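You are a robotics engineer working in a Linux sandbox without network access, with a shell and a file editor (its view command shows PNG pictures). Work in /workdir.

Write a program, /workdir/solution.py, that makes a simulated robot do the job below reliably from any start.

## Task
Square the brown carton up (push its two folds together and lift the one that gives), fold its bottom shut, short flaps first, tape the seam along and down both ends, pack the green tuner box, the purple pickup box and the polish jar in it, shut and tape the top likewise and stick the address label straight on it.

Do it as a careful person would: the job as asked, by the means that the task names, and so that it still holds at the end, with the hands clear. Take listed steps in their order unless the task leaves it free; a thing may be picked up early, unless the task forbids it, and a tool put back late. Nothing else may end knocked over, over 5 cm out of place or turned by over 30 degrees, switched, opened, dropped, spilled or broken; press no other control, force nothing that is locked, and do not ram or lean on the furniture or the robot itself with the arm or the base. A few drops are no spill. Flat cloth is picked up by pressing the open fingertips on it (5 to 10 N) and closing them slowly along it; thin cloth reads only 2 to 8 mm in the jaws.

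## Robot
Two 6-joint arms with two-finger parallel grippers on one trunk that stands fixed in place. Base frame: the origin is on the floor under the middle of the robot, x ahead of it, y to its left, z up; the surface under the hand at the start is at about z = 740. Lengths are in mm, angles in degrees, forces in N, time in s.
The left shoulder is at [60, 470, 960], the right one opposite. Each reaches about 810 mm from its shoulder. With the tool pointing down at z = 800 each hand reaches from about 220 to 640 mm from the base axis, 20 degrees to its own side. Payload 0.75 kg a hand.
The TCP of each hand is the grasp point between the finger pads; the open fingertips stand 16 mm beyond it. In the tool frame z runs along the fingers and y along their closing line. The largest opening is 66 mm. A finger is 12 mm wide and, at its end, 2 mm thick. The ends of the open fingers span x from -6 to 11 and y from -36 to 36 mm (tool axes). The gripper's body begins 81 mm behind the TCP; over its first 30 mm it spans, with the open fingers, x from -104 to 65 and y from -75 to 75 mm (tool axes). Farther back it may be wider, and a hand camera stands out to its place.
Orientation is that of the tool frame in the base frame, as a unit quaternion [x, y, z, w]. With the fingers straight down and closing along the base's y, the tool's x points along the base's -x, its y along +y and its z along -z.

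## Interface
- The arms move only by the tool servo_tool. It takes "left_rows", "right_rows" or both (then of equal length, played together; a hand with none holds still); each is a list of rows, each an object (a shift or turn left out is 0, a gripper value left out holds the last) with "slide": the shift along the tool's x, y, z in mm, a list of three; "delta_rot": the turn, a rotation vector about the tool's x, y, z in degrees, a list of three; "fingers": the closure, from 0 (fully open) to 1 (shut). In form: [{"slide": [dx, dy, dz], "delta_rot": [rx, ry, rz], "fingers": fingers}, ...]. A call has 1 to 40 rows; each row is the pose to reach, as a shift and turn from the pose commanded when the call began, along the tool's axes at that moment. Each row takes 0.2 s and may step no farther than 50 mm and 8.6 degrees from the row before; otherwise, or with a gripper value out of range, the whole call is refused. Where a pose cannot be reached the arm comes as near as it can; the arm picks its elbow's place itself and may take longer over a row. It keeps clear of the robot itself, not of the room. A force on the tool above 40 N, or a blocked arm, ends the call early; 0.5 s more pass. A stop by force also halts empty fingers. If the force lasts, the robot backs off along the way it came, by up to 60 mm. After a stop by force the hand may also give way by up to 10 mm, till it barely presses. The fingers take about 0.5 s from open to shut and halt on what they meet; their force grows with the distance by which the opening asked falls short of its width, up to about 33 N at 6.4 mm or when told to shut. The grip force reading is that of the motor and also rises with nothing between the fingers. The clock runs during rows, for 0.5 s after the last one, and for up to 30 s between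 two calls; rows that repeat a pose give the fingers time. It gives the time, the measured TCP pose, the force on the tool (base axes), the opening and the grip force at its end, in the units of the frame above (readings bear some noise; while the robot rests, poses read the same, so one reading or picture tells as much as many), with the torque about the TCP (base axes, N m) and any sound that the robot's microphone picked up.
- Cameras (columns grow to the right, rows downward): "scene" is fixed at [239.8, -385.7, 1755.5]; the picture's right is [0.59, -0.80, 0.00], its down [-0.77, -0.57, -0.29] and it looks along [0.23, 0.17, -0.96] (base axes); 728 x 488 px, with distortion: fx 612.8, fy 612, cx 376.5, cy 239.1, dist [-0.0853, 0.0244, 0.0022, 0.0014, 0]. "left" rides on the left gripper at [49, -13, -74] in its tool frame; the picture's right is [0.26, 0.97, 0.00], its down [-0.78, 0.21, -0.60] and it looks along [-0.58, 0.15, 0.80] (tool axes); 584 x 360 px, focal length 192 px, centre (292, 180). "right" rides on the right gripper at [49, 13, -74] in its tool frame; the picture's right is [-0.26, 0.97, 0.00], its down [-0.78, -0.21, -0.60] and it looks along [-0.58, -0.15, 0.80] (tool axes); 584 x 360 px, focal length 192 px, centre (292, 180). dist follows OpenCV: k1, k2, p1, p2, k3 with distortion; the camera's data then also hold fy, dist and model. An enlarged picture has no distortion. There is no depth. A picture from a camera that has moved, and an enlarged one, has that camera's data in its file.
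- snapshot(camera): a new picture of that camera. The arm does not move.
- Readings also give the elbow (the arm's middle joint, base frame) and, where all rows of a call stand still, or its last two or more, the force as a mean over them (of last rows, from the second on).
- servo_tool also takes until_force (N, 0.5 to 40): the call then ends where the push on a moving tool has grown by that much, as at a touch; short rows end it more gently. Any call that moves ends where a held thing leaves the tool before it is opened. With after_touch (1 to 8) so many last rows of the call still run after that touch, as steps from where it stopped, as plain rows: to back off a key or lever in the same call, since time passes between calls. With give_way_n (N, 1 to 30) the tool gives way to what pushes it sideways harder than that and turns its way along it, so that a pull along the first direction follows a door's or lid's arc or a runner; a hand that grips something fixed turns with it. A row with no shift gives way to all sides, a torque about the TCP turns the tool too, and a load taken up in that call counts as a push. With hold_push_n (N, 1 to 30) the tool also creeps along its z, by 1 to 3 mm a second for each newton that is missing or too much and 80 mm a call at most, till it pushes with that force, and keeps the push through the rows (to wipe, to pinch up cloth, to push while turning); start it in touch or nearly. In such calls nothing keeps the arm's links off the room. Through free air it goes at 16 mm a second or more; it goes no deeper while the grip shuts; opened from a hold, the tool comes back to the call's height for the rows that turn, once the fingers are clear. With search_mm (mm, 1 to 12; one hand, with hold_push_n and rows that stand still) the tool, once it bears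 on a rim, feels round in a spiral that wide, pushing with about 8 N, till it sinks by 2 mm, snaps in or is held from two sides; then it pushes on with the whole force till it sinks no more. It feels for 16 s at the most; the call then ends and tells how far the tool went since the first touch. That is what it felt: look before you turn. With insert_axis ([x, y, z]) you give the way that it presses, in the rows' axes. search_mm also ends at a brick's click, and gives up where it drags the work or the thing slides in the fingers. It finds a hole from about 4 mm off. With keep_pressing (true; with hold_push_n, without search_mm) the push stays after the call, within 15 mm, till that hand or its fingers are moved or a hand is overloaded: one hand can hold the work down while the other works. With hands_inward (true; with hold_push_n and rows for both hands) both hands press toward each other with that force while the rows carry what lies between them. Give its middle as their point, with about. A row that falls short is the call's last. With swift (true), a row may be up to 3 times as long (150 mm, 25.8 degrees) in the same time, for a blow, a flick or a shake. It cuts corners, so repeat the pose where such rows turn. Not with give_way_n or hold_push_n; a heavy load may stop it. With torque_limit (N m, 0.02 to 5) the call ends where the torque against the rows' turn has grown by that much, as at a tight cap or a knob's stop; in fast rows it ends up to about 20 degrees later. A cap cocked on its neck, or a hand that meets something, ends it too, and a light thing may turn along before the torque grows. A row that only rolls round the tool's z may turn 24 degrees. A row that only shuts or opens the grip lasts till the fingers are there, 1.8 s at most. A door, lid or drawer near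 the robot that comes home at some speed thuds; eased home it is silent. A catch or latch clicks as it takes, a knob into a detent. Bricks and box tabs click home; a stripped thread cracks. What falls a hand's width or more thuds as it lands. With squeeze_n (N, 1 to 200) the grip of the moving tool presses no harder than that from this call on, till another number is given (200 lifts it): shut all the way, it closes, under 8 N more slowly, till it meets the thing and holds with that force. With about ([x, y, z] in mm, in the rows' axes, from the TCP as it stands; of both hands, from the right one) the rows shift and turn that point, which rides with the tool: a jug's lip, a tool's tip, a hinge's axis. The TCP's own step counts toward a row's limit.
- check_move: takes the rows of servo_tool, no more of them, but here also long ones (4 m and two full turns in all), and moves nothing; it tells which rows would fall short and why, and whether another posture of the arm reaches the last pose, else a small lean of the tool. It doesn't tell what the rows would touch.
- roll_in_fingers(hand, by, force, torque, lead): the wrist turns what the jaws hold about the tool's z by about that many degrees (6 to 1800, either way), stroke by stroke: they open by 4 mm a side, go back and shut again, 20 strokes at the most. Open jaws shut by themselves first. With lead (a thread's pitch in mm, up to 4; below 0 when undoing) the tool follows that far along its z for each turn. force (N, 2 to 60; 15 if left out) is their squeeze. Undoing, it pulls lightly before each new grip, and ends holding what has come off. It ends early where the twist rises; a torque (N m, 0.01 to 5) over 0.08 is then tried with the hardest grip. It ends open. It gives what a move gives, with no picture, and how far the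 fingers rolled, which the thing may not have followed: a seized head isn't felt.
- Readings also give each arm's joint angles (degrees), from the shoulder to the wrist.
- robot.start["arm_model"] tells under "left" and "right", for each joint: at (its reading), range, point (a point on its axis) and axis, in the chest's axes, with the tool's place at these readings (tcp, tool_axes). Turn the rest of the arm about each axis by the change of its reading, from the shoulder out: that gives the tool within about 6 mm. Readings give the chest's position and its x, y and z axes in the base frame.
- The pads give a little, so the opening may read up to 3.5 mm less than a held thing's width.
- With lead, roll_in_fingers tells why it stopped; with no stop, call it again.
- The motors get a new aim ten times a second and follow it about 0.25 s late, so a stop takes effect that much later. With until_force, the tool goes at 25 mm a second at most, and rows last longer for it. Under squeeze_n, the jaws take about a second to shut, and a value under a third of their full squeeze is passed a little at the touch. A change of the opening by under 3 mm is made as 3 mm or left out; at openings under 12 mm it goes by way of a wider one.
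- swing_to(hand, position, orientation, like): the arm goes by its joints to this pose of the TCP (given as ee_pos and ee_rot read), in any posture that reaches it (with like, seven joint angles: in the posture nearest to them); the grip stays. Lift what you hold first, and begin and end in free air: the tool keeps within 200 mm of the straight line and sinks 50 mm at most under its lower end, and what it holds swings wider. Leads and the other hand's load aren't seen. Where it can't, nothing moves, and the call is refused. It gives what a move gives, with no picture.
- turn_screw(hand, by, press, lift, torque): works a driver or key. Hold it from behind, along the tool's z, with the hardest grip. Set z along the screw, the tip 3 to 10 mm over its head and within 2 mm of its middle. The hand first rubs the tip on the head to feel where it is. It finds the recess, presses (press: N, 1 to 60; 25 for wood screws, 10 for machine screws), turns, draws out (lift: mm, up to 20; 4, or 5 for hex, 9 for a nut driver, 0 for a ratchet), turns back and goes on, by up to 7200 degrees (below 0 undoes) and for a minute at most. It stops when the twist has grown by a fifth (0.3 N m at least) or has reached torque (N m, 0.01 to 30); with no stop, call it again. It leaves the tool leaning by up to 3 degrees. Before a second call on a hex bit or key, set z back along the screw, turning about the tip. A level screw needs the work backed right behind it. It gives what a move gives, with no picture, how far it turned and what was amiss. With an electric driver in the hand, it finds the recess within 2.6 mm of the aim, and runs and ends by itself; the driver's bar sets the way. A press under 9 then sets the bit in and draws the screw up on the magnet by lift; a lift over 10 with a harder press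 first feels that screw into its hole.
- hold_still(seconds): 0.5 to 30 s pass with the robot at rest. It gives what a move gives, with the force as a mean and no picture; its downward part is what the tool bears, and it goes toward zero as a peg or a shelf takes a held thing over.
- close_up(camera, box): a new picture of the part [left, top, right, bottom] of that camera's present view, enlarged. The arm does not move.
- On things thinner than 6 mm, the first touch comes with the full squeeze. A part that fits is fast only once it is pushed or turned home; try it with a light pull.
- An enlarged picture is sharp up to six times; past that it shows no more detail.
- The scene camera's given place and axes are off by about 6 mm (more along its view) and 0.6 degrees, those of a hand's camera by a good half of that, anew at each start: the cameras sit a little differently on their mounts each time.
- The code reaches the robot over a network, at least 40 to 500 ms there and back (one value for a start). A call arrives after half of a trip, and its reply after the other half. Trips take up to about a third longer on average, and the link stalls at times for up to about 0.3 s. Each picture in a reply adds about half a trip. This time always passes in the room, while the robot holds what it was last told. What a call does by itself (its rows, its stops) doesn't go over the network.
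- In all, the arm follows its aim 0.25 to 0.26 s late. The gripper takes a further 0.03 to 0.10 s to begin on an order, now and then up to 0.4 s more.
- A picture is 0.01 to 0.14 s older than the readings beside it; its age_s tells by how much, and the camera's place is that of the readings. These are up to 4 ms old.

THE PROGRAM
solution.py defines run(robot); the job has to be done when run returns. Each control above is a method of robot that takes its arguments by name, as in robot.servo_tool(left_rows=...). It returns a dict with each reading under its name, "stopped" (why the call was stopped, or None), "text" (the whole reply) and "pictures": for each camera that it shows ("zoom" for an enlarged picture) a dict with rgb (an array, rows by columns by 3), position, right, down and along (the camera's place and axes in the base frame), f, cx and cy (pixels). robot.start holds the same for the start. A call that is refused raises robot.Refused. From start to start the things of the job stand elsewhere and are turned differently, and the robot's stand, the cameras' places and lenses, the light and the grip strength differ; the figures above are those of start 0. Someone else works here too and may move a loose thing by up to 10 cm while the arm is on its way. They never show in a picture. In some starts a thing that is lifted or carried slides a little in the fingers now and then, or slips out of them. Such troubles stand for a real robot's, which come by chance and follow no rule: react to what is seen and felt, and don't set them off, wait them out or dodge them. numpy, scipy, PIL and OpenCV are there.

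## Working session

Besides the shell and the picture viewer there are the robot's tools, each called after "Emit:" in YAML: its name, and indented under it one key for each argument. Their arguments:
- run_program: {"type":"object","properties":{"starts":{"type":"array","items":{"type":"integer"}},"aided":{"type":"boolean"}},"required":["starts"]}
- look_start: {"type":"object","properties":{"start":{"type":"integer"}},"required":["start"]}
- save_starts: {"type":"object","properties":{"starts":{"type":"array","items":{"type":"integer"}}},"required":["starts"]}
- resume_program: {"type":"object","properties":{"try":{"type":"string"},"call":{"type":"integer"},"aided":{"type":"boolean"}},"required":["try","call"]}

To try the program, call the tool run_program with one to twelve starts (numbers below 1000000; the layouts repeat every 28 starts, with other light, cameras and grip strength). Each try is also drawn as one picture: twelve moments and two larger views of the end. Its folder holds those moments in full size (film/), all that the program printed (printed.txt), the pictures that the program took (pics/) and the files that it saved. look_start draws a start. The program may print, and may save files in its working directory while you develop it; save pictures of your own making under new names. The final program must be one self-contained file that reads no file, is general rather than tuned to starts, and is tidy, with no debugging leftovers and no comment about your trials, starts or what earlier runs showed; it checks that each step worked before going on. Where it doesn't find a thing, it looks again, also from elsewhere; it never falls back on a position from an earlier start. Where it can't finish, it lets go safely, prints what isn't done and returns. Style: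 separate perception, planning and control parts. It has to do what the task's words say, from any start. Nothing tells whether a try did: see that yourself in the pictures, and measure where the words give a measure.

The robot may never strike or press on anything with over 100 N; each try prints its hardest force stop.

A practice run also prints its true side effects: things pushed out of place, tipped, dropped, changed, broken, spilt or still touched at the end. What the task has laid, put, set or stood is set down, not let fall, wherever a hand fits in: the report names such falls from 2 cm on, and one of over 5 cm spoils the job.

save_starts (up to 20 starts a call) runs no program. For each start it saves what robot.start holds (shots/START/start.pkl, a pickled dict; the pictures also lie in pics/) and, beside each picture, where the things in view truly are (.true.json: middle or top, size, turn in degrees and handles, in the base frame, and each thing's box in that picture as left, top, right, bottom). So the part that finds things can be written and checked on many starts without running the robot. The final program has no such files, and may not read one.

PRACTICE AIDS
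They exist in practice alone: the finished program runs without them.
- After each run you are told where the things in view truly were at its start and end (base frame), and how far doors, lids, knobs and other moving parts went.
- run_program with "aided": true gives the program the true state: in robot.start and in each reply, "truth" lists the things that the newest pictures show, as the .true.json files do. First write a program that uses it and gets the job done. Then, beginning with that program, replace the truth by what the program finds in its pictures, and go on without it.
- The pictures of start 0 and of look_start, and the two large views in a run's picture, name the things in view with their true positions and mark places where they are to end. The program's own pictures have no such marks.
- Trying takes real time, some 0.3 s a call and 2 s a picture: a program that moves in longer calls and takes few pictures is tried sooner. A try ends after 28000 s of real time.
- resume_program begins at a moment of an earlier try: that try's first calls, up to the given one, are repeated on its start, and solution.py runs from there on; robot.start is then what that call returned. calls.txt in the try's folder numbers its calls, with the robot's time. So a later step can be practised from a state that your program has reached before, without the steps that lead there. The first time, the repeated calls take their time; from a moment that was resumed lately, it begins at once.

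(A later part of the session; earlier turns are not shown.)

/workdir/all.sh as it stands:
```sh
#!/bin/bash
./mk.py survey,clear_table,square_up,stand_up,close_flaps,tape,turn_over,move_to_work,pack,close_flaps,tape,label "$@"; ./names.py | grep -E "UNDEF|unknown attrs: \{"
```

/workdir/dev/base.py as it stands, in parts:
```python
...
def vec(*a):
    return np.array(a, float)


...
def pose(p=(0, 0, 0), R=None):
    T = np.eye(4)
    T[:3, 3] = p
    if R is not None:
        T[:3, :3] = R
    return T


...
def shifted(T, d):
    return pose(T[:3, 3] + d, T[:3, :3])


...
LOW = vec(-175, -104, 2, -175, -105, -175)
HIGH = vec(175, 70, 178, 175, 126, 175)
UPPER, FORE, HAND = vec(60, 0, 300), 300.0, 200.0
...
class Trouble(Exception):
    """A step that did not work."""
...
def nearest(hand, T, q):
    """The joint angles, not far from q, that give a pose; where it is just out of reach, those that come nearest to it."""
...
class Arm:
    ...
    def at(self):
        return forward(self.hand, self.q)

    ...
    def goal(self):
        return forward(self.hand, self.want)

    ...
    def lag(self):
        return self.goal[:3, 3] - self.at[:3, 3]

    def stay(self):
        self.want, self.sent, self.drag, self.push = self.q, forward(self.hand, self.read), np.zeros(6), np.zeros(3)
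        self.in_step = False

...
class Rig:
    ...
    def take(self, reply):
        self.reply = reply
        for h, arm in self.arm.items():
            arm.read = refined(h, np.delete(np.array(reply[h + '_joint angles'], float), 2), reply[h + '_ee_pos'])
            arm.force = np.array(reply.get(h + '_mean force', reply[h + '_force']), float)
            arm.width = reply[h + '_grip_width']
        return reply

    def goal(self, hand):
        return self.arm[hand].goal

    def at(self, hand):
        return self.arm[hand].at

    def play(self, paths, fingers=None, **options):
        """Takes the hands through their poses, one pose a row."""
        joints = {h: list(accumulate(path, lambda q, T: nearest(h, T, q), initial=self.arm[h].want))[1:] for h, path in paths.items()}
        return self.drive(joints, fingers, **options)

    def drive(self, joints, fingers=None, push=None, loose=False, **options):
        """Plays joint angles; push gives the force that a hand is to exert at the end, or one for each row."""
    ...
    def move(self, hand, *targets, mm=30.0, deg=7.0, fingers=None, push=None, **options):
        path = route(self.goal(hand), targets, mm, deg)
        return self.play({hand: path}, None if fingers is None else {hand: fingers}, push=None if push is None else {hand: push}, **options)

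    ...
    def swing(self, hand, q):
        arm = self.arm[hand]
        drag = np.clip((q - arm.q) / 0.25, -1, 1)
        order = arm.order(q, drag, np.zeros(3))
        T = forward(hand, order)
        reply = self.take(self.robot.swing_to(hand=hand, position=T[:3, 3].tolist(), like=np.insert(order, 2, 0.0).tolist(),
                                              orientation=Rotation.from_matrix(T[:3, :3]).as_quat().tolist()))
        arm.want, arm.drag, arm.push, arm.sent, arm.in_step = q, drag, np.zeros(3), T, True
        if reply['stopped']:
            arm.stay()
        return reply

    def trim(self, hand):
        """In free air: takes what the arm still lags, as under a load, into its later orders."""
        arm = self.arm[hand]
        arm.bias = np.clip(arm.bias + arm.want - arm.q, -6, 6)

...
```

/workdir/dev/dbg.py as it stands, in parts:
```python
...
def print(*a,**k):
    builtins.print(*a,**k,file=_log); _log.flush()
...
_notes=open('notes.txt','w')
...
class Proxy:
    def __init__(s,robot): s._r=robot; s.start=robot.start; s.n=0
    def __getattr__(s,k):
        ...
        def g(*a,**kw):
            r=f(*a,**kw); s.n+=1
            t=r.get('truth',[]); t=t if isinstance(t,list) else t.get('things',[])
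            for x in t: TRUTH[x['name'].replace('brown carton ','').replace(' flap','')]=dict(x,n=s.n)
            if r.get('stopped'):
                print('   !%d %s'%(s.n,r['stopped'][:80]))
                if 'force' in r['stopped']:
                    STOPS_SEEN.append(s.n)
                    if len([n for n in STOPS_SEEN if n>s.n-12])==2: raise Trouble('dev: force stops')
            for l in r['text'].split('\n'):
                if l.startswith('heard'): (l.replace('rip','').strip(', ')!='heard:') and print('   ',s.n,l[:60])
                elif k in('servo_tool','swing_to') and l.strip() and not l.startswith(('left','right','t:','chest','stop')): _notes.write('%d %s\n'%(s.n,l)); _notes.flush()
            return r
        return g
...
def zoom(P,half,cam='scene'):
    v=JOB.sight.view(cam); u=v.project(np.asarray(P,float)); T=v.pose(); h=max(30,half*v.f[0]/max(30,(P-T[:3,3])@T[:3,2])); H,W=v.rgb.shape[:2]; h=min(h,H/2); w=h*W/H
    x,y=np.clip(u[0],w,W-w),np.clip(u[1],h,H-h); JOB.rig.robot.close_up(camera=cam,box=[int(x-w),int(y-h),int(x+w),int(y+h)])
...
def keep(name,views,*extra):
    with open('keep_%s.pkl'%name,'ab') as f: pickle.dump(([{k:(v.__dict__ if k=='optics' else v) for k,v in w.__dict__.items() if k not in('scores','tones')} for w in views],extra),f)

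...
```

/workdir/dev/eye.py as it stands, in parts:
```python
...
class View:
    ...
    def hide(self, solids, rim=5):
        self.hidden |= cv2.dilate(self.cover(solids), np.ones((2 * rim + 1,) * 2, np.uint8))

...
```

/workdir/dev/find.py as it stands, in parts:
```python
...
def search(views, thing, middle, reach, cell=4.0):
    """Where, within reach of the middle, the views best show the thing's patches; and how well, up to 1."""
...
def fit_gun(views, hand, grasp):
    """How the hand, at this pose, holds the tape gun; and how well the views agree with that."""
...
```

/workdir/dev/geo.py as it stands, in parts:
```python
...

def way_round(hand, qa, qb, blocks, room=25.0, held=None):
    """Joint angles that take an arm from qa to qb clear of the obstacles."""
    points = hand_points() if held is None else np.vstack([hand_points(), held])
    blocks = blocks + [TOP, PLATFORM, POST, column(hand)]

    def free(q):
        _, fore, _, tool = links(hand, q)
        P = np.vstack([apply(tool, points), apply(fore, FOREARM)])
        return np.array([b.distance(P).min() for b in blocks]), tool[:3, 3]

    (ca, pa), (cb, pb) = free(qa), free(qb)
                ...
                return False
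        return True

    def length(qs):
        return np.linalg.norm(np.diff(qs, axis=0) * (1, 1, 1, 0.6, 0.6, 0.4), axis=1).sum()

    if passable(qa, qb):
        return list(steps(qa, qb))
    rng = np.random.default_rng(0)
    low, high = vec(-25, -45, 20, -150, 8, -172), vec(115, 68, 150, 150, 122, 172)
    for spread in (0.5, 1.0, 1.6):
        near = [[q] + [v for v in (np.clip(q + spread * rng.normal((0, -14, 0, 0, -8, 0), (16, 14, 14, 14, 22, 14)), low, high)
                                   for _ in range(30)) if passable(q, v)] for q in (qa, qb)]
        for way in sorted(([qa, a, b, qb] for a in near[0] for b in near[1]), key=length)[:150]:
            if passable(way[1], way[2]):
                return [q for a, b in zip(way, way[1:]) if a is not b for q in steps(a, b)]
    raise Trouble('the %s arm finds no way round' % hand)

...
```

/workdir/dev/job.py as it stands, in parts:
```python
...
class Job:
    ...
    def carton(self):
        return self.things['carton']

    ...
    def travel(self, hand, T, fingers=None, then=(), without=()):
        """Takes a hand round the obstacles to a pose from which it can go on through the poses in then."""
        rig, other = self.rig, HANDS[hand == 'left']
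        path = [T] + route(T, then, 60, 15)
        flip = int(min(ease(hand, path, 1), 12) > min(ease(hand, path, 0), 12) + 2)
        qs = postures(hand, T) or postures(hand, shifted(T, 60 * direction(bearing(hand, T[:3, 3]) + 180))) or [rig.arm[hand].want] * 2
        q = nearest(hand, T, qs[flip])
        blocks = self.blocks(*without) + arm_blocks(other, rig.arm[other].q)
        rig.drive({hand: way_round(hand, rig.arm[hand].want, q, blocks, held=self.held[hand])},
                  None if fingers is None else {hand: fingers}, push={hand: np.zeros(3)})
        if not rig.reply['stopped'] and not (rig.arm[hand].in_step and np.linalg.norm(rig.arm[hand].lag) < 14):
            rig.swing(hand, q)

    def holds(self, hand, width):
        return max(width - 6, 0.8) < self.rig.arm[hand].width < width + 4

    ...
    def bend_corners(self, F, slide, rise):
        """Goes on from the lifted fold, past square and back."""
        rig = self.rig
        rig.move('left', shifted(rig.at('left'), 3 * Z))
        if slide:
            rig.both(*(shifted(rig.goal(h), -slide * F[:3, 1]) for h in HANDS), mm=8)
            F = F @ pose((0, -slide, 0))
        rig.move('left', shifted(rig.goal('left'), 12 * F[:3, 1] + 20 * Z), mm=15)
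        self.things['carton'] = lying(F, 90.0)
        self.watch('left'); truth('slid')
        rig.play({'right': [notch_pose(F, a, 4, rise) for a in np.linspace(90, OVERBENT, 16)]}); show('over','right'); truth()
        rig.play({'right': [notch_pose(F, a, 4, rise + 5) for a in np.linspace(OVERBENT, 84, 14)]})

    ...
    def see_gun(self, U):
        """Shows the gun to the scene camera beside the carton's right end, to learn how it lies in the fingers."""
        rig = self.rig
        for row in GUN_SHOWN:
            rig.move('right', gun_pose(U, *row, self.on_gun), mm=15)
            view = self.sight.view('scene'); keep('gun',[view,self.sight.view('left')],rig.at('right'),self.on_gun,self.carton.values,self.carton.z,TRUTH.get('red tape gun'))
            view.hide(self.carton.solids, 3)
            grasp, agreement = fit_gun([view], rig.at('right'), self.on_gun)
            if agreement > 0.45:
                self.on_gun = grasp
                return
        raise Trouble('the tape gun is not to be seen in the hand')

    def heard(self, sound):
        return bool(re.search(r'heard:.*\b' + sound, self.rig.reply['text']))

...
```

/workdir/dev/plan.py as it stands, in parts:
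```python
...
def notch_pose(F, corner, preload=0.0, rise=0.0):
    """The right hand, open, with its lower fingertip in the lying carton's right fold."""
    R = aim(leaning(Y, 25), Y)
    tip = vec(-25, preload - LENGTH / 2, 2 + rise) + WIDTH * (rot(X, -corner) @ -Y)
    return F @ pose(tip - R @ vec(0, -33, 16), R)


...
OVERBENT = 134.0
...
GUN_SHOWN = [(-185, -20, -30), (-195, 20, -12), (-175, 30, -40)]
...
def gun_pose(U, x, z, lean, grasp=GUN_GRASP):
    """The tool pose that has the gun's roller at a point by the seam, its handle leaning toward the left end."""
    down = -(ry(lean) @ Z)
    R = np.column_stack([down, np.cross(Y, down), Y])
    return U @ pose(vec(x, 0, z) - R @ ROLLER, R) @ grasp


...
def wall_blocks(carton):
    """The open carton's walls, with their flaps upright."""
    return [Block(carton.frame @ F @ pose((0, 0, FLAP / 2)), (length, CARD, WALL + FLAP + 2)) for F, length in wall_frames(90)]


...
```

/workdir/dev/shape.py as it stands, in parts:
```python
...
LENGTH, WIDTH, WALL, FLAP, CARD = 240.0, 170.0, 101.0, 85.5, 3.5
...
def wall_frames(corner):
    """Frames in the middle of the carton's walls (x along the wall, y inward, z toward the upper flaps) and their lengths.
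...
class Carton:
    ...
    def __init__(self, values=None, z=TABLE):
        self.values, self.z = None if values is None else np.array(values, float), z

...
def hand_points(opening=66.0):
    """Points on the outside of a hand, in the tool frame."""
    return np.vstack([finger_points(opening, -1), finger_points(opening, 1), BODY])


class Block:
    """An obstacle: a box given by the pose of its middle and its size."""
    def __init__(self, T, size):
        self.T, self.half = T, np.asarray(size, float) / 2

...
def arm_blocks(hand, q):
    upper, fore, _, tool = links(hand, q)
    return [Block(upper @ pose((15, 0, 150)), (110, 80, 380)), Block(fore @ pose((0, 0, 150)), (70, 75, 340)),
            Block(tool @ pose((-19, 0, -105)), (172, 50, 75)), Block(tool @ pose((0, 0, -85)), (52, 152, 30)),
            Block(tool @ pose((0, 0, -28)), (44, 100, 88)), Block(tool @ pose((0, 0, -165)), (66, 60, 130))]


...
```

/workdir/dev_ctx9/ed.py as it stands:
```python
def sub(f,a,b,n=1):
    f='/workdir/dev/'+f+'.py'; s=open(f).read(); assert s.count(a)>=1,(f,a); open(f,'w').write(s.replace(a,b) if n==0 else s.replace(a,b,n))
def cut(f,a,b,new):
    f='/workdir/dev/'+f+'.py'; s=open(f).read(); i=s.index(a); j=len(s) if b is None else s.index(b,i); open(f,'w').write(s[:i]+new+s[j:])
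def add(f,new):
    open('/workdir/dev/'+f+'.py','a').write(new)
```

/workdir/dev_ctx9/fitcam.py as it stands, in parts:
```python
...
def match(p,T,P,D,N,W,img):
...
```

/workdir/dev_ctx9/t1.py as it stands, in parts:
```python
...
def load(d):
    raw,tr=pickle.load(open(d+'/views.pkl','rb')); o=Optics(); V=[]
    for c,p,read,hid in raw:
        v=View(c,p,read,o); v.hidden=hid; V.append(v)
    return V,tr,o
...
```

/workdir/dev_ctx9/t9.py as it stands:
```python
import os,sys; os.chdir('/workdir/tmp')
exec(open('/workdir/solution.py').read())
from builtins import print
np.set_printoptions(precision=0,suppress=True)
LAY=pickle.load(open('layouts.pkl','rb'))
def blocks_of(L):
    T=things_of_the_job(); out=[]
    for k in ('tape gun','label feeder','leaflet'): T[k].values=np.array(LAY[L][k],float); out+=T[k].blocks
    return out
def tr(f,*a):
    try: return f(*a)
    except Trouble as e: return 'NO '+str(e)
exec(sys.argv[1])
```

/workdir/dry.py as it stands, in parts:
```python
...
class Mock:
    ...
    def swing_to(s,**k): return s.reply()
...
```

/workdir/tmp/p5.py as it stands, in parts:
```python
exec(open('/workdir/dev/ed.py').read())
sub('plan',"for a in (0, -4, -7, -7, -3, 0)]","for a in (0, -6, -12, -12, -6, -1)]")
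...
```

```bash
cd /workdir; cat > /tmp/e.py <<'E'
exec(open('/workdir/dev/ed.py').read())
sub('base','HIGH = vec(175, 70,','HIGH = vec(107, 70,')
sub('geo','vec(115, 68, 150, 150, 122, 172)','vec(100, 68, 150, 150, 118, 172)')
sub('base','''        self.reply = reply
''','''        short = re.search(r'.*out of reach.*', reply['text'])
        self.reply = reply = dict(reply, stopped=reply.get('stopped') or (short and short.group()))
''')
sub('base','''        reply = self.take(self.robot.swing_to(hand=hand, position=T[:3, 3].tolist(), like=np.insert(order, 2, 0.0).tolist(),
                                              orientation=Rotation.from_matrix(T[:3, :3]).as_quat().tolist()))
''','''        try:
            reply = self.take(self.robot.swing_to(hand=hand, position=T[:3, 3].tolist(), like=np.insert(order, 2, 0.0).tolist(),
                                                  orientation=Rotation.from_matrix(T[:3, :3]).as_quat().tolist()))
        except self.robot.Refused:
            return arm.stay()
''')
sub('base','''        if reply['stopped']:
            arm.stay()
        return reply

    def trim''','''        if reply['stopped']:
            arm.stay()

    def lower(self, hand, *targets, mm=15.0):
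        """Takes a hand down from pose to pose while nothing is in its way; tells whether it got through."""
        return all(not self.move(hand, T, mm=mm)['stopped'] and self.arm[hand].lag[2] > -9 for T in targets)

    def trim''')
cut('job','''        q = nearest(hand, T, qs[flip])''','''    def holds(''','''        q, arm = nearest(hand, T, qs[flip]), rig.arm[hand]
        blocks = self.blocks(*without) + arm_blocks(other, rig.arm[other].q)
        for attempt in range(3):
            way = way_round(hand, arm.want, q, blocks, self.held[hand], attempt)
            stop = rig.drive({hand: way}, None if fingers is None else {hand: fingers}, push={hand: np.zeros(3)})['stopped']
            if not stop and not (arm.in_step and np.linalg.norm(arm.lag) < 14):
                rig.swing(hand, q)
            if np.abs(arm.q - q).max() < 12:
                return
            arm.stay()
            if stop and 'left the tool' in stop:
                continue
            rig.move(hand, shifted(arm.goal, 40 * Z))
        raise Trouble('the %s arm does not get through' % hand)

''')
sub('geo','def way_round(hand, qa, qb, blocks, room=25.0, held=None):','def way_round(hand, qa, qb, blocks, held=None, attempt=0):')
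sub('geo','''    points = hand_points() if held is None''','''    room = 25.0 + 15 * attempt
    points = hand_points() if held is None''')
sub('geo','default_rng(0)','default_rng(attempt)')
sub('plan','''    """The open carton's walls, with their flaps upright."""
    return [Block(carton.frame @ F @ pose((0, 0, FLAP / 2)), (length, CARD, WALL + FLAP + 2)) for F, length in wall_frames(90)]''',
'''    """The open carton's walls, with their flaps upright, and the room outside them."""
    return [Block(carton.frame @ F @ pose((0, (CARD - 150) / 2, FLAP / 2)), (length + 300, 150, WALL + FLAP + 2)) for F, length in wall_frames(90)]''')
sub('job','''        rig.move('left', shifted(rig.goal('left'), 12 * F[:3, 1] + 20 * Z), mm=15)
''','''        rig.play({'right': [notch_pose(F, a, 4, rise) for a in (91, 92, 92)]}, push={'right': -8 * Z})
        rig.move('left', shifted(rig.goal('left'), 12 * F[:3, 1] + 20 * Z), mm=15)
''')
sub('job','''np.linspace(90, OVERBENT, 16)]}); show''','''np.linspace(93, OVERBENT, 16)]}, push={'right': 0 * Z}); show''')
cut('job','''        """Shows the gun to the scene camera''','''    def heard(''','''        """Shows the gun to the cameras beside the carton's right end, to learn how it lies in the fingers."""
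        rig = self.rig
        for row in GUN_SHOWN:
            rig.move('right', gun_pose(U, *row, self.on_gun), mm=15)
            views = [self.sight.view(camera) for camera in ('scene', 'left')]; keep('gun',views,rig.at('right'),self.on_gun,self.carton.values,self.carton.z,TRUTH.get('red tape gun'))
            for view in views:
                view.hide(self.carton.solids, 3)
            grasp, agreement = fit_gun(views, rig.at('right'), self.on_gun)
            if agreement > 0.45:
                self.on_gun = grasp
                return
        raise Trouble('the tape gun is not to be seen in the hand')

''')
sub('dbg','''                elif k in('servo_tool','swing_to') and l.strip() and not l.startswith(('left','right','t:','chest','stop')): _notes.write('%d %s\\n'%(s.n,l)); _notes.flush()''',
'''                elif k in('servo_tool','swing_to') and l.strip() and not re.match(r'(left|right)(_| joints allow)|t:|chest|stop',l): print('   note',s.n,l[:200])''')
sub('dbg','''def __init__(s,robot): s._r=robot; s.start=robot.start; s.n=0''','''def __init__(s,robot): s._r=robot; s.start=robot.start; s.n=0; s.Refused=getattr(robot,'Refused',KeyError)''')
E
python3 /tmp/e.py; ./all.sh; grep -n "def wall_frames" -A12 dev/shape.py; grep -n "def hand_points" -B8 -A8 dev/shape.py; python3 dev/t9.py "
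for spot in [(420,-180,44),(440,-200,36),(400,-200,44)]:
  c=standing(spot,Carton.TOP_UP); inside=[]
  for k,name in enumerate(PACKING):
    P=packings('right',c,name,wall_blocks(c)+inside)
    print(name,sorted(set((round(cost,1),I(g[:3,3]),I(100*g[:3,2])) for g,cost,t in P))[:4])
    for sp in STORE:
      F=place(*sp,0,SHELF); print('   ',sp,min((round(pick_cost('right',F@g,[])+cost,1),I(100*g[:3,2])) for g,cost,t in P),end='')
    print()
    inside.append(standing_block(packed_frame(c,name,P[0][2]),ITEMS[name]))
"
```

```text
30:def wall_frames(corner):
31-    """Frames in the middle of the carton's walls (x along the wall, y inward, z toward the upper flaps) and their lengths.
32-
33-    The carton's own frame has x along the seam toward the left and y toward the front wall; corner is 90 when it is square.
34-    """
35-    c, s = WIDTH / 2 * np.cos(np.radians(corner)), WIDTH / 2 * np.sin(np.radians(corner))
36-    ends = np.array([(LENGTH / 2 - c, -s, 0), (LENGTH / 2 + c, s, 0), (c - LENGTH / 2, s, 0), (-LENGTH / 2 - c, -s, 0)])
37-    return [(pose((a + b) / 2, rz(heading(b - a))) @ pose((0, -CARD / 2, 0)), length)
38-            for a, b, length in zip(ends, np.roll(ends, -1, axis=0), (WIDTH, LENGTH) * 2)]
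39-
40-
41-def hinge_height(length):
42-    return 51.0 if length == LENGTH else 47.0
125-
126-BODY = np.vstack([lattice((-25, 25), (-75, -38, 0, 38, 75), (-72, -97)),
127-                  lattice((-104, -65), (-22, 22), (-81, -108, -135)),
128-                  lattice((45, 66), (-22, 22), (-66, -86)),
129-                  lattice((-32, 32), (-28, 28), (-120, -160, -200, -225))])
130-FOREARM = lattice((-30, 30), (-30, 30), (0, 75, 150, 225, 290))
131-
132-
133:def hand_points(opening=66.0):
134-    """Points on the outside of a hand, in the tool frame."""
135-    return np.vstack([finger_points(opening, -1), finger_points(opening, 1), BODY])
136-
137-
138-class Block:
139-    """An obstacle: a box given by the pose of its middle and its size."""
140-
141-    def __init__(self, T, size):
polish jar [(0.1, '0,0,26', '-13,-22,-97'), (0.1, '0,0,26', '-13,22,-97'), (0.1, '0,0,26', '-20,-17,-97'), (0.1, '0,0,26', '-20,17,-97')]
    (10, -82) (np.float64(1.2), '-13,-22,-97')    (10, 0) (np.float64(1.2), '-13,-22,-97')    (10, 82) (np.float64(1.2), '-13,22,-97')
green tuner box [(0.1, '0,0,26', '-26,0,-97'), (0.1, '0,0,26', '26,0,-97'), (0.2, '-28,0,26', '0,0,-100'), (0.2, '0,0,26', '-50,0,-87')]
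    (10, -82) (np.float64(1.2), '-26,0,-97')    (10, 0) (np.float64(1.2), '-26,0,-97')    (10, 82) (np.float64(1.2), '-26,0,-97')
purple pickup box [(0.1, '0,0,26', '-26,0,-97'), (0.1, '0,0,26', '-50,0,-87'), (0.1, '0,0,26', '26,0,-97'), (0.1, '0,0,26', '50,0,-87')]
    (10, -82) (np.float64(1.2), '-26,0,-97')    (10, 0) (np.float64(1.2), '-26,0,-97')    (10, 82) (np.float64(1.2), '-26,0,-97')
polish jar [(0.1, '0,0,26', '-13,-22,-97'), (0.1, '0,0,26', '-13,22,-97'), (0.1, '0,0,26', '-20,-17,-97'), (0.1, '0,0,26', '-20,17,-97')]
    (10, -82) (np.float64(1.2), '-13,-22,-97')    (10, 0) (np.float64(1.2), '-13,-22,-97')    (10, 82) (np.float64(1.2), '-13,22,-97')
green tuner box [(0.1, '0,0,26', '-26,0,-97'), (0.1, '0,0,26', '26,0,-97'), (0.2, '-28,0,26', '0,0,-100'), (0.2, '0,0,26', '-50,0,-87')]
    (10, -82) (np.float64(1.2), '-26,0,-97')    (10, 0) (np.float64(1.2), '-26,0,-97')    (10, 82) (np.float64(1.2), '-26,0,-97')
purple pickup box [(0.1, '0,0,26', '-26,0,-97'), (0.1, '0,0,26', '-50,0,-87'), (0.1, '0,0,26', '26,0,-97'), (0.1, '0,0,26', '50,0,-87')]
    (10, -82) (np.float64(1.2), '-26,0,-97')    (10, 0) (np.float64(1.2), '-26,0,-97')    (10, 82) (np.float64(1.2), '-26,0,-97')
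polish jar [(0.1, '0,0,26', '-13,-22,-97'), (0.1, '0,0,26', '-13,22,-97'), (0.1, '0,0,26', '-20,-17,-97'), (0.1, '0,0,26', '-20,17,-97')]
    (10, -82) (np.float64(1.2), '-13,-22,-97')    (10, 0) (np.float64(1.2), '-13,-22,-97')    (10, 82) (np.float64(1.2), '-13,22,-97')
green tuner box [(0.1, '0,0,26', '-26,0,-97'), (0.1, '0,0,26', '26,0,-97'), (0.2, '-28,0,26', '0,0,-100'), (0.2, '0,0,26', '-50,0,-87')]
    (10, -82) (np.float64(1.2), '-26,0,-97')    (10, 0) (np.float64(1.2), '-26,0,-97')    (10, 82) (np.float64(1.2), '-26,0,-97')
purple pickup box [(0.1, '0,0,26', '-26,0,-97'), (0.1, '0,0,26', '-50,0,-87'), (0.1, '0,0,26', '26,0,-97'), (0.1, '0,0,26', '50,0,-87')]
    (10, -82) (np.float64(1.2), '-26,0,-97')    (10, 0) (np.float64(1.2), '-26,0,-97')    (10, 82) (np.float64(1.2), '-26,0,-97')
```

```bash
cd /workdir; for s in 44 47 12 9; do echo "== $s"; grep "snap\|felt\|edge\|  wall \|tape done\|plan label\|thud" runs/079_start$s/log.txt | cut -c1-60 | sed 's/ *heard: /:/; s/rip,* *//g; s/^ *//; s/: C.*//' | tr '\n' ';'; echo; tail -2 runs/079_start$s/log.txt | head -1| cut -c1-200; done; python3 - <<'E'
from PIL import Image
import glob
o=Image.new('RGB',(1800,4*200))
for i,s in enumerate((44,47,12,9)):
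    z=sorted(glob.glob('runs/079_start%d/pics/*zoom.png'%s)); print(len(z))
    for k,n in enumerate((1,2,3,5,6,7)+(len(z)-1,)):
        im=Image.open(z[n]); w,h=im.size; c=(w-h*1.28)/2; o.paste(im.crop((int(c),0,int(w-c),h)).resize((256,200)),(256*k,200*i))
o.save('tmp/m.jpg',quality=88)
E
```

```text
== 44
felt 7,0,0;edge 13,0,0;wall 13,0,0;271:snap;~ tape done #293 t=496 cpu 2;517:snap, ;felt 12,0,0;518:snap, ;edge 10,0,0;wall -1,0,0;534:snap, ;537:snap;~ tape done #560 t=920 cpu 2;plan label (0, 0, 90) 12 [26, 14] 1,6,1;
    436,-151,846 -42 {'name': 'address label', 'centre': [430.0, -153.0, 845.0], 'size': [76.0, 46.0, 0.0], 'yaw': -132.0, 'tilt': 0, 'foot_top_z': [845.0, 845.0], 'n': 604}
== 47
felt 7,0,0;edge 6,0,0;wall 6,0,0;269:snap;~ tape done #291 t=575 cpu 2;509:snap, ;felt 6,0,0;edge 5,0,0;wall 5,0,0;523:snap, ;526:snap;~ tape done #548 t=1065 cpu 2;plan label (0, 0, -90) 26 [34, 0] 3,3,0;
    427,-184,846 -49 {'name': 'address label', 'centre': [425.0, -184.0, 845.0], 'size': [76.0, 46.0, 0.0], 'yaw': -140.0, 'tilt': 0, 'foot_top_z': [844.0, 845.0], 'n': 593}
== 12
felt 15,0,0;268:snap, ;edge 5,0,0;wall 5,0,0;282:snap;~ tape done #305 t=568 cpu 2;525:snap, ;felt 20,0,0;edge 4,0,0;wall 4,0,0;538:snap;~ tape done #561 t=1011 cpu 2;plan label (10, -35, -90) 18 [26, 0] -1,2,0;
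    443,-160,846 -42 {'name': 'address label', 'centre': [437.0, -161.0, 845.0], 'size': [76.0, 46.0, 0.0], 'yaw': -135.0, 'tilt': 0, 'foot_top_z': [845.0, 845.0], 'n': 607}
== 9
felt 0,0,0;edge 7,0,0;wall 7,0,0;269:snap;~ tape done #292 t=494 cpu 2;511:snap, ;felt 0,0,0;edge 8,0,0;wall 8,0,0;527:snap, ;530:snap;~ tape done #553 t=895 cpu 2;plan label (0, 0, 90) 12 [26, 14] -5,1,2;
    449,-175,846 -47 {'name': 'address label', 'centre': [454.0, -174.0, 845.0], 'size': [76.0, 46.0, 0.0], 'yaw': -139.0, 'tilt': 0, 'foot_top_z': [844.0, 845.0], 'n': 597}
18
18
18
18
```

View /workdir/tmp/m.jpg

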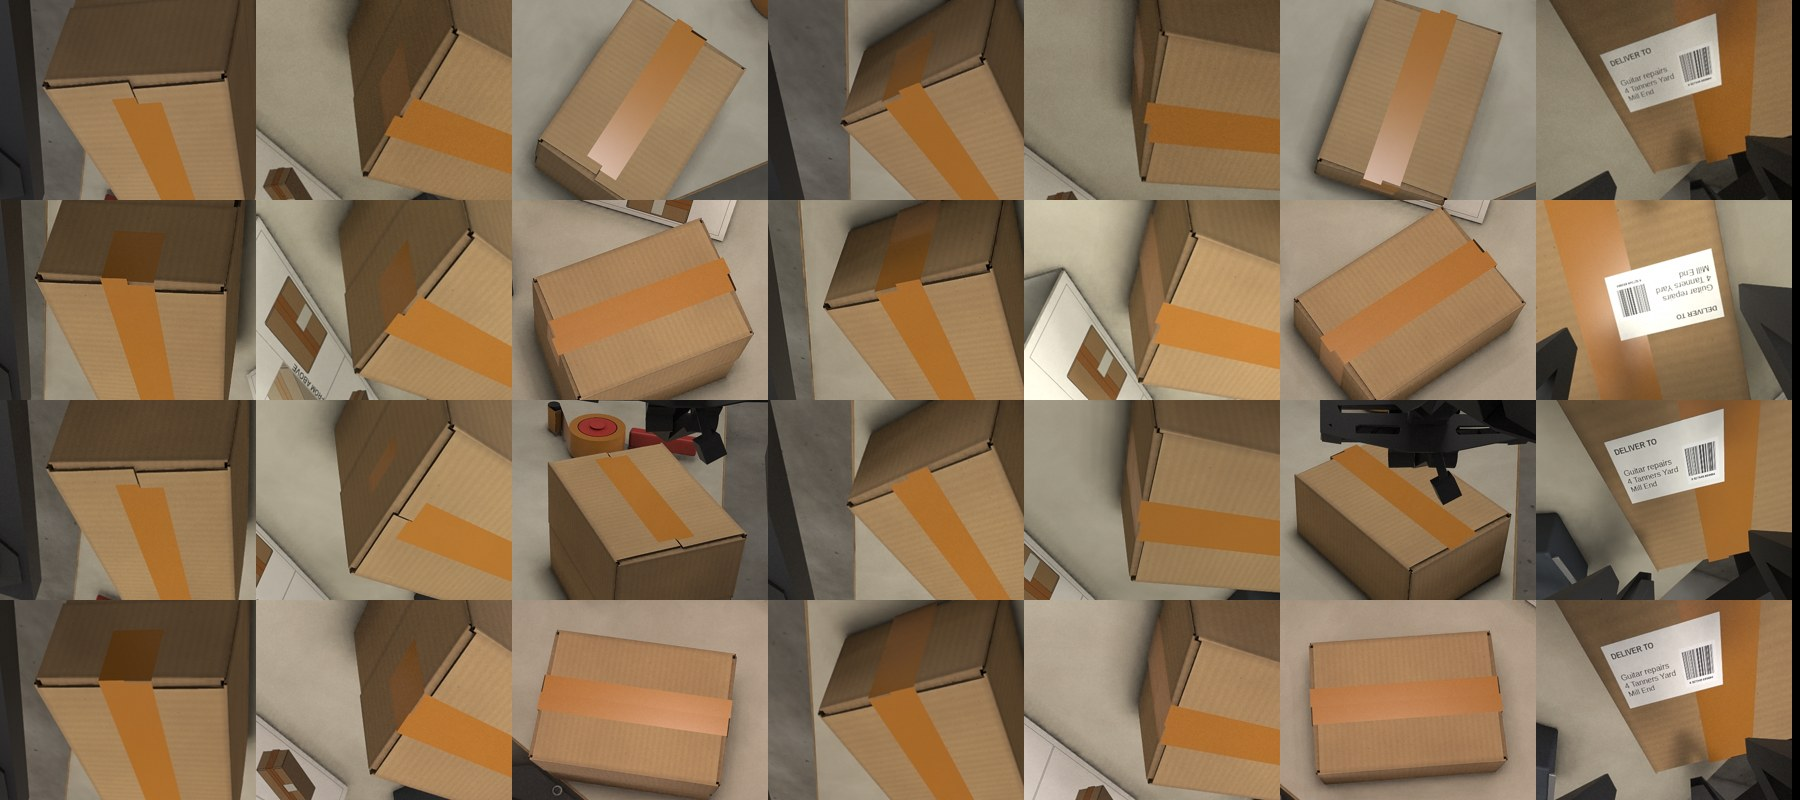

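```bash
cd /workdir; for s in 12 44 47; do echo "== $s"; sed -n '/close_flaps done/,/tape done/p' runs/079_start$s/log.txt | sed -n '1,/tape done/p' | grep "gun #\|\[gun\|gunfit\|~  C\|snap" | cut -c1-100 | sed 's/; wall.*//'; done; python3 - <<'E'
from PIL import Image
import glob
o=Image.new('RGB',(1800,400))
for i,(s,n) in enumerate(((12,0),(44,0),(47,0))):
    z=sorted(glob.glob('runs/079_start%d/pics/*zoom.png'%s))
    o.paste(Image.open(z[n]).resize((600,400)),(600*i,0))
o.save('tmp/m.jpg',quality=88)
E
```

```text
== 12
[gun] #256 t=481 | R 419,-619,858 lag 0,-3,5 F 2,1,-11 w 22
     ~  C 314,-234,876 y-56.0 t90
   gunfit -1,0,2,0,-9,0 5 0.09; 0,0,2,0,-13,0 23 0.49; 0,0,-1,0,9,0 4 0.08;
  gun #263 -127,-1,-47 phi -35 lag -6,2,-2 F -13,-11,-6 w 22 
  gun #264 -132,1,-46 phi -35 lag -2,-1,-4 F -16,-10,-4 w 22 
  gun #265 -132,2,-48 phi -35 lag -2,-1,-2 F -17,-9,-5 w 22 
  gun #266 -133,2,-48 phi -35 lag -1,-1,-2 F -16,-9,-4 w 22 
  gun #267 -128,-1,3 phi -27 lag -4,0,-4 F -3,-2,-11 w 23 rip
    268 heard: snap, rip, rip, rip, rip
  gun #268 23,3,15 phi -12 lag -2,-1,2 F -2,-10,8 w 22 rip
     ~  C 314,-234,876 y-56.0 t90
  gun #273 106,3,12 phi 56 lag -1,-3,0 F -15,10,-5 w 22 rip
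     ~  C 303,-227,876 y-59.0 t90
  gun #275 112,2,12 phi 56 lag -2,-2,0 F -16,11,-5 w 22 
  gun #276 118,2,11 phi 56 lag -3,-3,1 F -16,11,-5 w 22 
  gun #277 125,2,6 phi 55 lag -3,-2,5 F -19,12,-8 w 22 
  gun #278 136,3,-15 phi 60 lag 3,-2,-2 F 5,-1,0 w 22 
  gun #279 133,1,-48 phi 56 lag 4,2,1 F 22,-13,-5 w 22 
    282 heard: snap
  gun #282 133,0,-49 phi 44 lag 3,2,1 F 19,-12,-3 w 22 
     ~  C 303,-228,876 y-59.0 t90
== 44
[gun] #242 t=416 | R 420,-551,859 lag 2,-3,4 F 0,0,-10 w 22
     ~  C 313,-247,876 y-53.0 t90
   gunfit -3,-1,-3,1,-14,0 41 0.72; -2,-1,-4,1,-15,0 41 0.72; 0,0,0,0,7,0 0 0.00;
  gun #249 -132,-1,-50 phi -35 lag -2,1,-1 F -17,-11,-4 w 22 
  gun #250 -132,1,-50 phi -35 lag -2,0,-1 F -16,-9,-5 w 22 
  gun #251 -134,2,-49 phi -34 lag 0,-1,-2 F -19,-11,-4 w 22 
  gun #252 -129,-1,0 phi -27 lag -3,1,-1 F -4,0,-12 w 22 rip
  gun #253 24,3,17 phi -13 lag -2,-3,1 F -3,-9,8 w 22 rip
     ~  C 314,-246,876 y-53.0 t90
  gun #258 103,2,13 phi 56 lag 0,-1,1 F -15,10,-3 w 22 rip
     ~  C 302,-239,876 y-56.0 t90
  gun #260 108,1,13 phi 57 lag 0,0,1 F -16,12,-4 w 22 
  gun #261 113,1,13 phi 57 lag 1,0,1 F -15,11,-5 w 22 
  gun #262 119,1,13 phi 57 lag 0,-1,1 F -16,11,-4 w 22 
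  gun #263 124,1,13 phi 57 lag -1,-1,1 F -16,11,-4 w 22 
  gun #264 130,1,12 phi 57 lag -1,-1,1 F -16,10,-5 w 22 
  gun #265 137,2,8 phi 56 lag -2,-2,5 F -16,12,-8 w 22 
  gun #266 142,2,7 phi 56 lag -2,-2,5 F -18,11,-9 w 22 
  gun #267 133,0,-14 phi 60 lag 5,2,-2 F 6,-2,1 w 22 
  gun #268 130,0,-47 phi 56 lag 5,3,2 F 21,-14,-5 w 22 
    271 heard: snap
  gun #271 130,0,-48 phi 44 lag 5,2,1 F 18,-13,-2 w 22 
     ~  C 302,-239,876 y-56.0 t90
== 47
[gun] #243 t=487 | R 434,-638,860 lag 1,-4,4 F 1,0,-12 w 22
     ~  C 302,-232,876 y-59.0 t90
   gunfit -1,0,0,0,-1,0 40 0.75; 0,0,-1,0,-2,0 40 0.75; -2,0,0,0,-1,0 42 0.78;
  gun #250 -129,0,-52 phi -34 lag -6,0,1 F -14,-8,-5 w 22 
  gun #251 -133,1,-52 phi -34 lag -2,-1,0 F -11,-6,-8 w 22 
  gun #252 -130,-2,0 phi -27 lag -4,1,-3 F -7,0,-10 w 22 rip
  gun #253 26,4,16 phi -13 lag -2,-4,2 F -3,-2,6 w 22 rip
     ~  C 302,-232,876 y-59.0 t90
  gun #258 106,3,11 phi 56 lag -2,-3,2 F -14,8,-1 w 22 rip
     ~  C 289,-223,876 y-63.0 t90
  gun #260 111,2,11 phi 56 lag -2,-3,2 F -14,9,-2 w 22 rip
  gun #261 116,2,11 phi 57 lag -2,-2,2 F -16,7,-3 w 22 
  gun #262 120,2,11 phi 57 lag -2,-2,3 F -15,9,-3 w 22 
  gun #263 127,2,11 phi 56 lag -3,-2,3 F -15,8,-5 w 22 
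  gun #264 135,4,4 phi 56 lag -4,-4,7 F -16,9,-7 w 22 
  gun #265 138,2,-18 phi 59 lag 1,-2,-1 F 6,1,1 w 22 rip
  gun #266 137,0,-51 phi 55 lag 1,1,3 F 22,-10,-6 w 22 rip
    269 heard: snap
  gun #269 138,1,-53 phi 43 lag 1,0,3 F 20,-10,-3 w 22 
     ~  C 289,-223,876 y-63.0 t90
```

View /workdir/tmp/m.jpg

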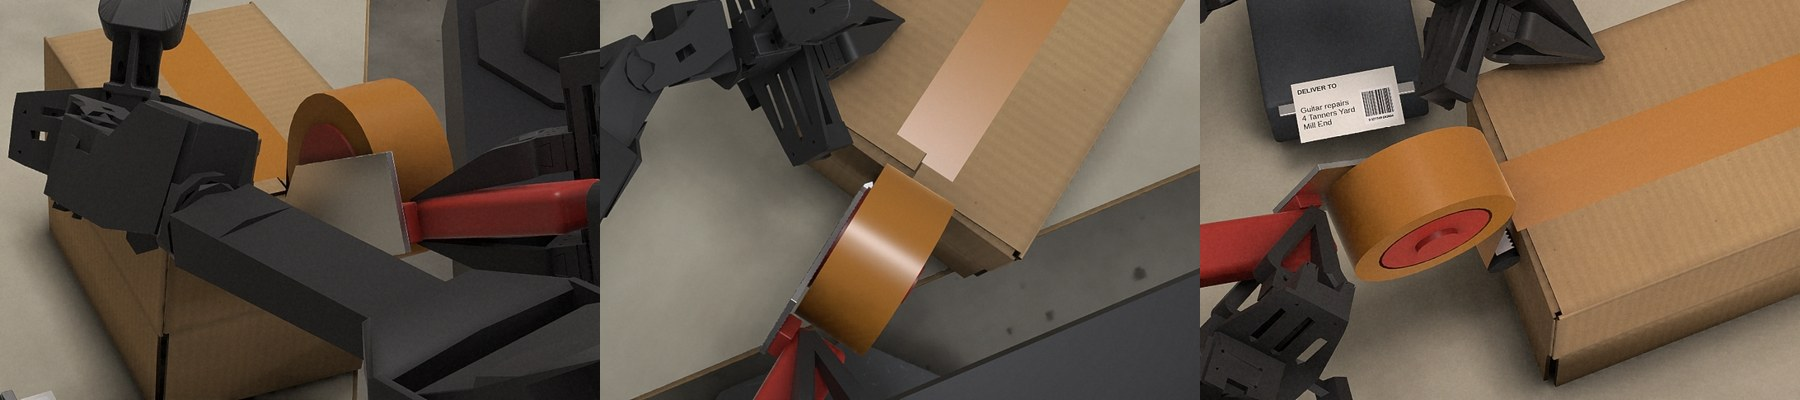

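```bash
cd /workdir; python3 - <<'E'
import json,glob
for f in glob.glob('shots/12/*scene*.true.json')+glob.glob('shots/12/pics/*scene*.true.json')+glob.glob('shots/5/pics/*.true.json'):
    t=json.load(open(f)); t=t if isinstance(t,list) else t.get('things')
    for x in t:
        if 'gun' in x['name']: print(x)
E
grep -h "'red tape gun'" runs/079_start{47,9}/log.txt | cut -c1-200; sed -n '/def fit(/,/^def \|^class /p' dev/eye.py | head -60
```

```text
    {'name': 'red tape gun', 'centre': [455.0, -613.0, 874.0], 'size': [307.0, 125.0, 58.0], 'yaw': 19.0, 'tilt': 1, 'foot_top_z': [842.0, 907.0], 'handles': [[372.0, -660.0, 876.0]], 'n': 244}
    {'name': 'red tape gun', 'centre': [460.0, -621.0, 874.0], 'size': [307.0, 125.0, 58.0], 'yaw': 19.0, 'tilt': 1, 'foot_top_z': [844.0, 904.0], 'handles': [[377.0, -668.0, 874.0]], 'n': 501}
    {'name': 'red tape gun', 'centre': [462.0, -587.0, 873.0], 'size': [307.0, 125.0, 58.0], 'yaw': 9.0, 'tilt': 2, 'foot_top_z': [840.0, 906.0], 'handles': [[372.0, -619.0, 875.0]], 'n': 244}
    {'name': 'red tape gun', 'centre': [474.0, -588.0, 871.0], 'size': [307.0, 125.0, 58.0], 'yaw': 7.0, 'tilt': 1, 'foot_top_z': [840.0, 903.0], 'handles': [[383.0, -616.0, 873.0]], 'n': 504}
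def fit(models, reaches=(24, 16, 10, 6, 4, 3, 3), optics=None):
    """Moves the models, and the cameras of the optics if given, till the outlines lie on the colours' edges."""
    cameras = list(ERRORS) if optics else []
    blocks = [m.values for m in models] + [optics.error[c] for c in cameras]
    starts = np.cumsum([0] + [len(b) for b in blocks])
    spread = np.concatenate([m.spread for m in models] + [ERRORS[c] for c in cameras])
    expected = np.concatenate([m.expected for m in models] + [0 * ERRORS[c] for c in cameras])
    for reach in reaches:
        J, r = [np.zeros((0, len(spread)))], [np.zeros(0)]
        for i, model in enumerate(models):
            for camera, shift, change in model.measure(reach, bool(optics)):
                columns = [i] + ([len(models) + cameras.index(camera)] if optics else [])
                J.append(np.zeros((len(shift), len(spread))))
                J[-1][:, np.concatenate([np.arange(starts[k], starts[k + 1]) for k in columns])] = change
                r.append(shift)
        J, r, step = np.vstack(J), np.concatenate(r), np.zeros(len(spread))
        for scale in (reach, reach / 2, reach / 4, reach / 4):
            w = 1 / (1 + ((r - J @ step) / scale) ** 2) ** 2 / (0.8 * reach) ** 2
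            step = np.linalg.solve(J.T @ (J * w[:, None]) + np.diag(spread ** -2.0),
                                   J.T @ (w * r) + (expected - np.concatenate(blocks)) / spread ** 2)
        for block, first in zip(blocks, starts):
            block += step[first:first + len(block)]
```

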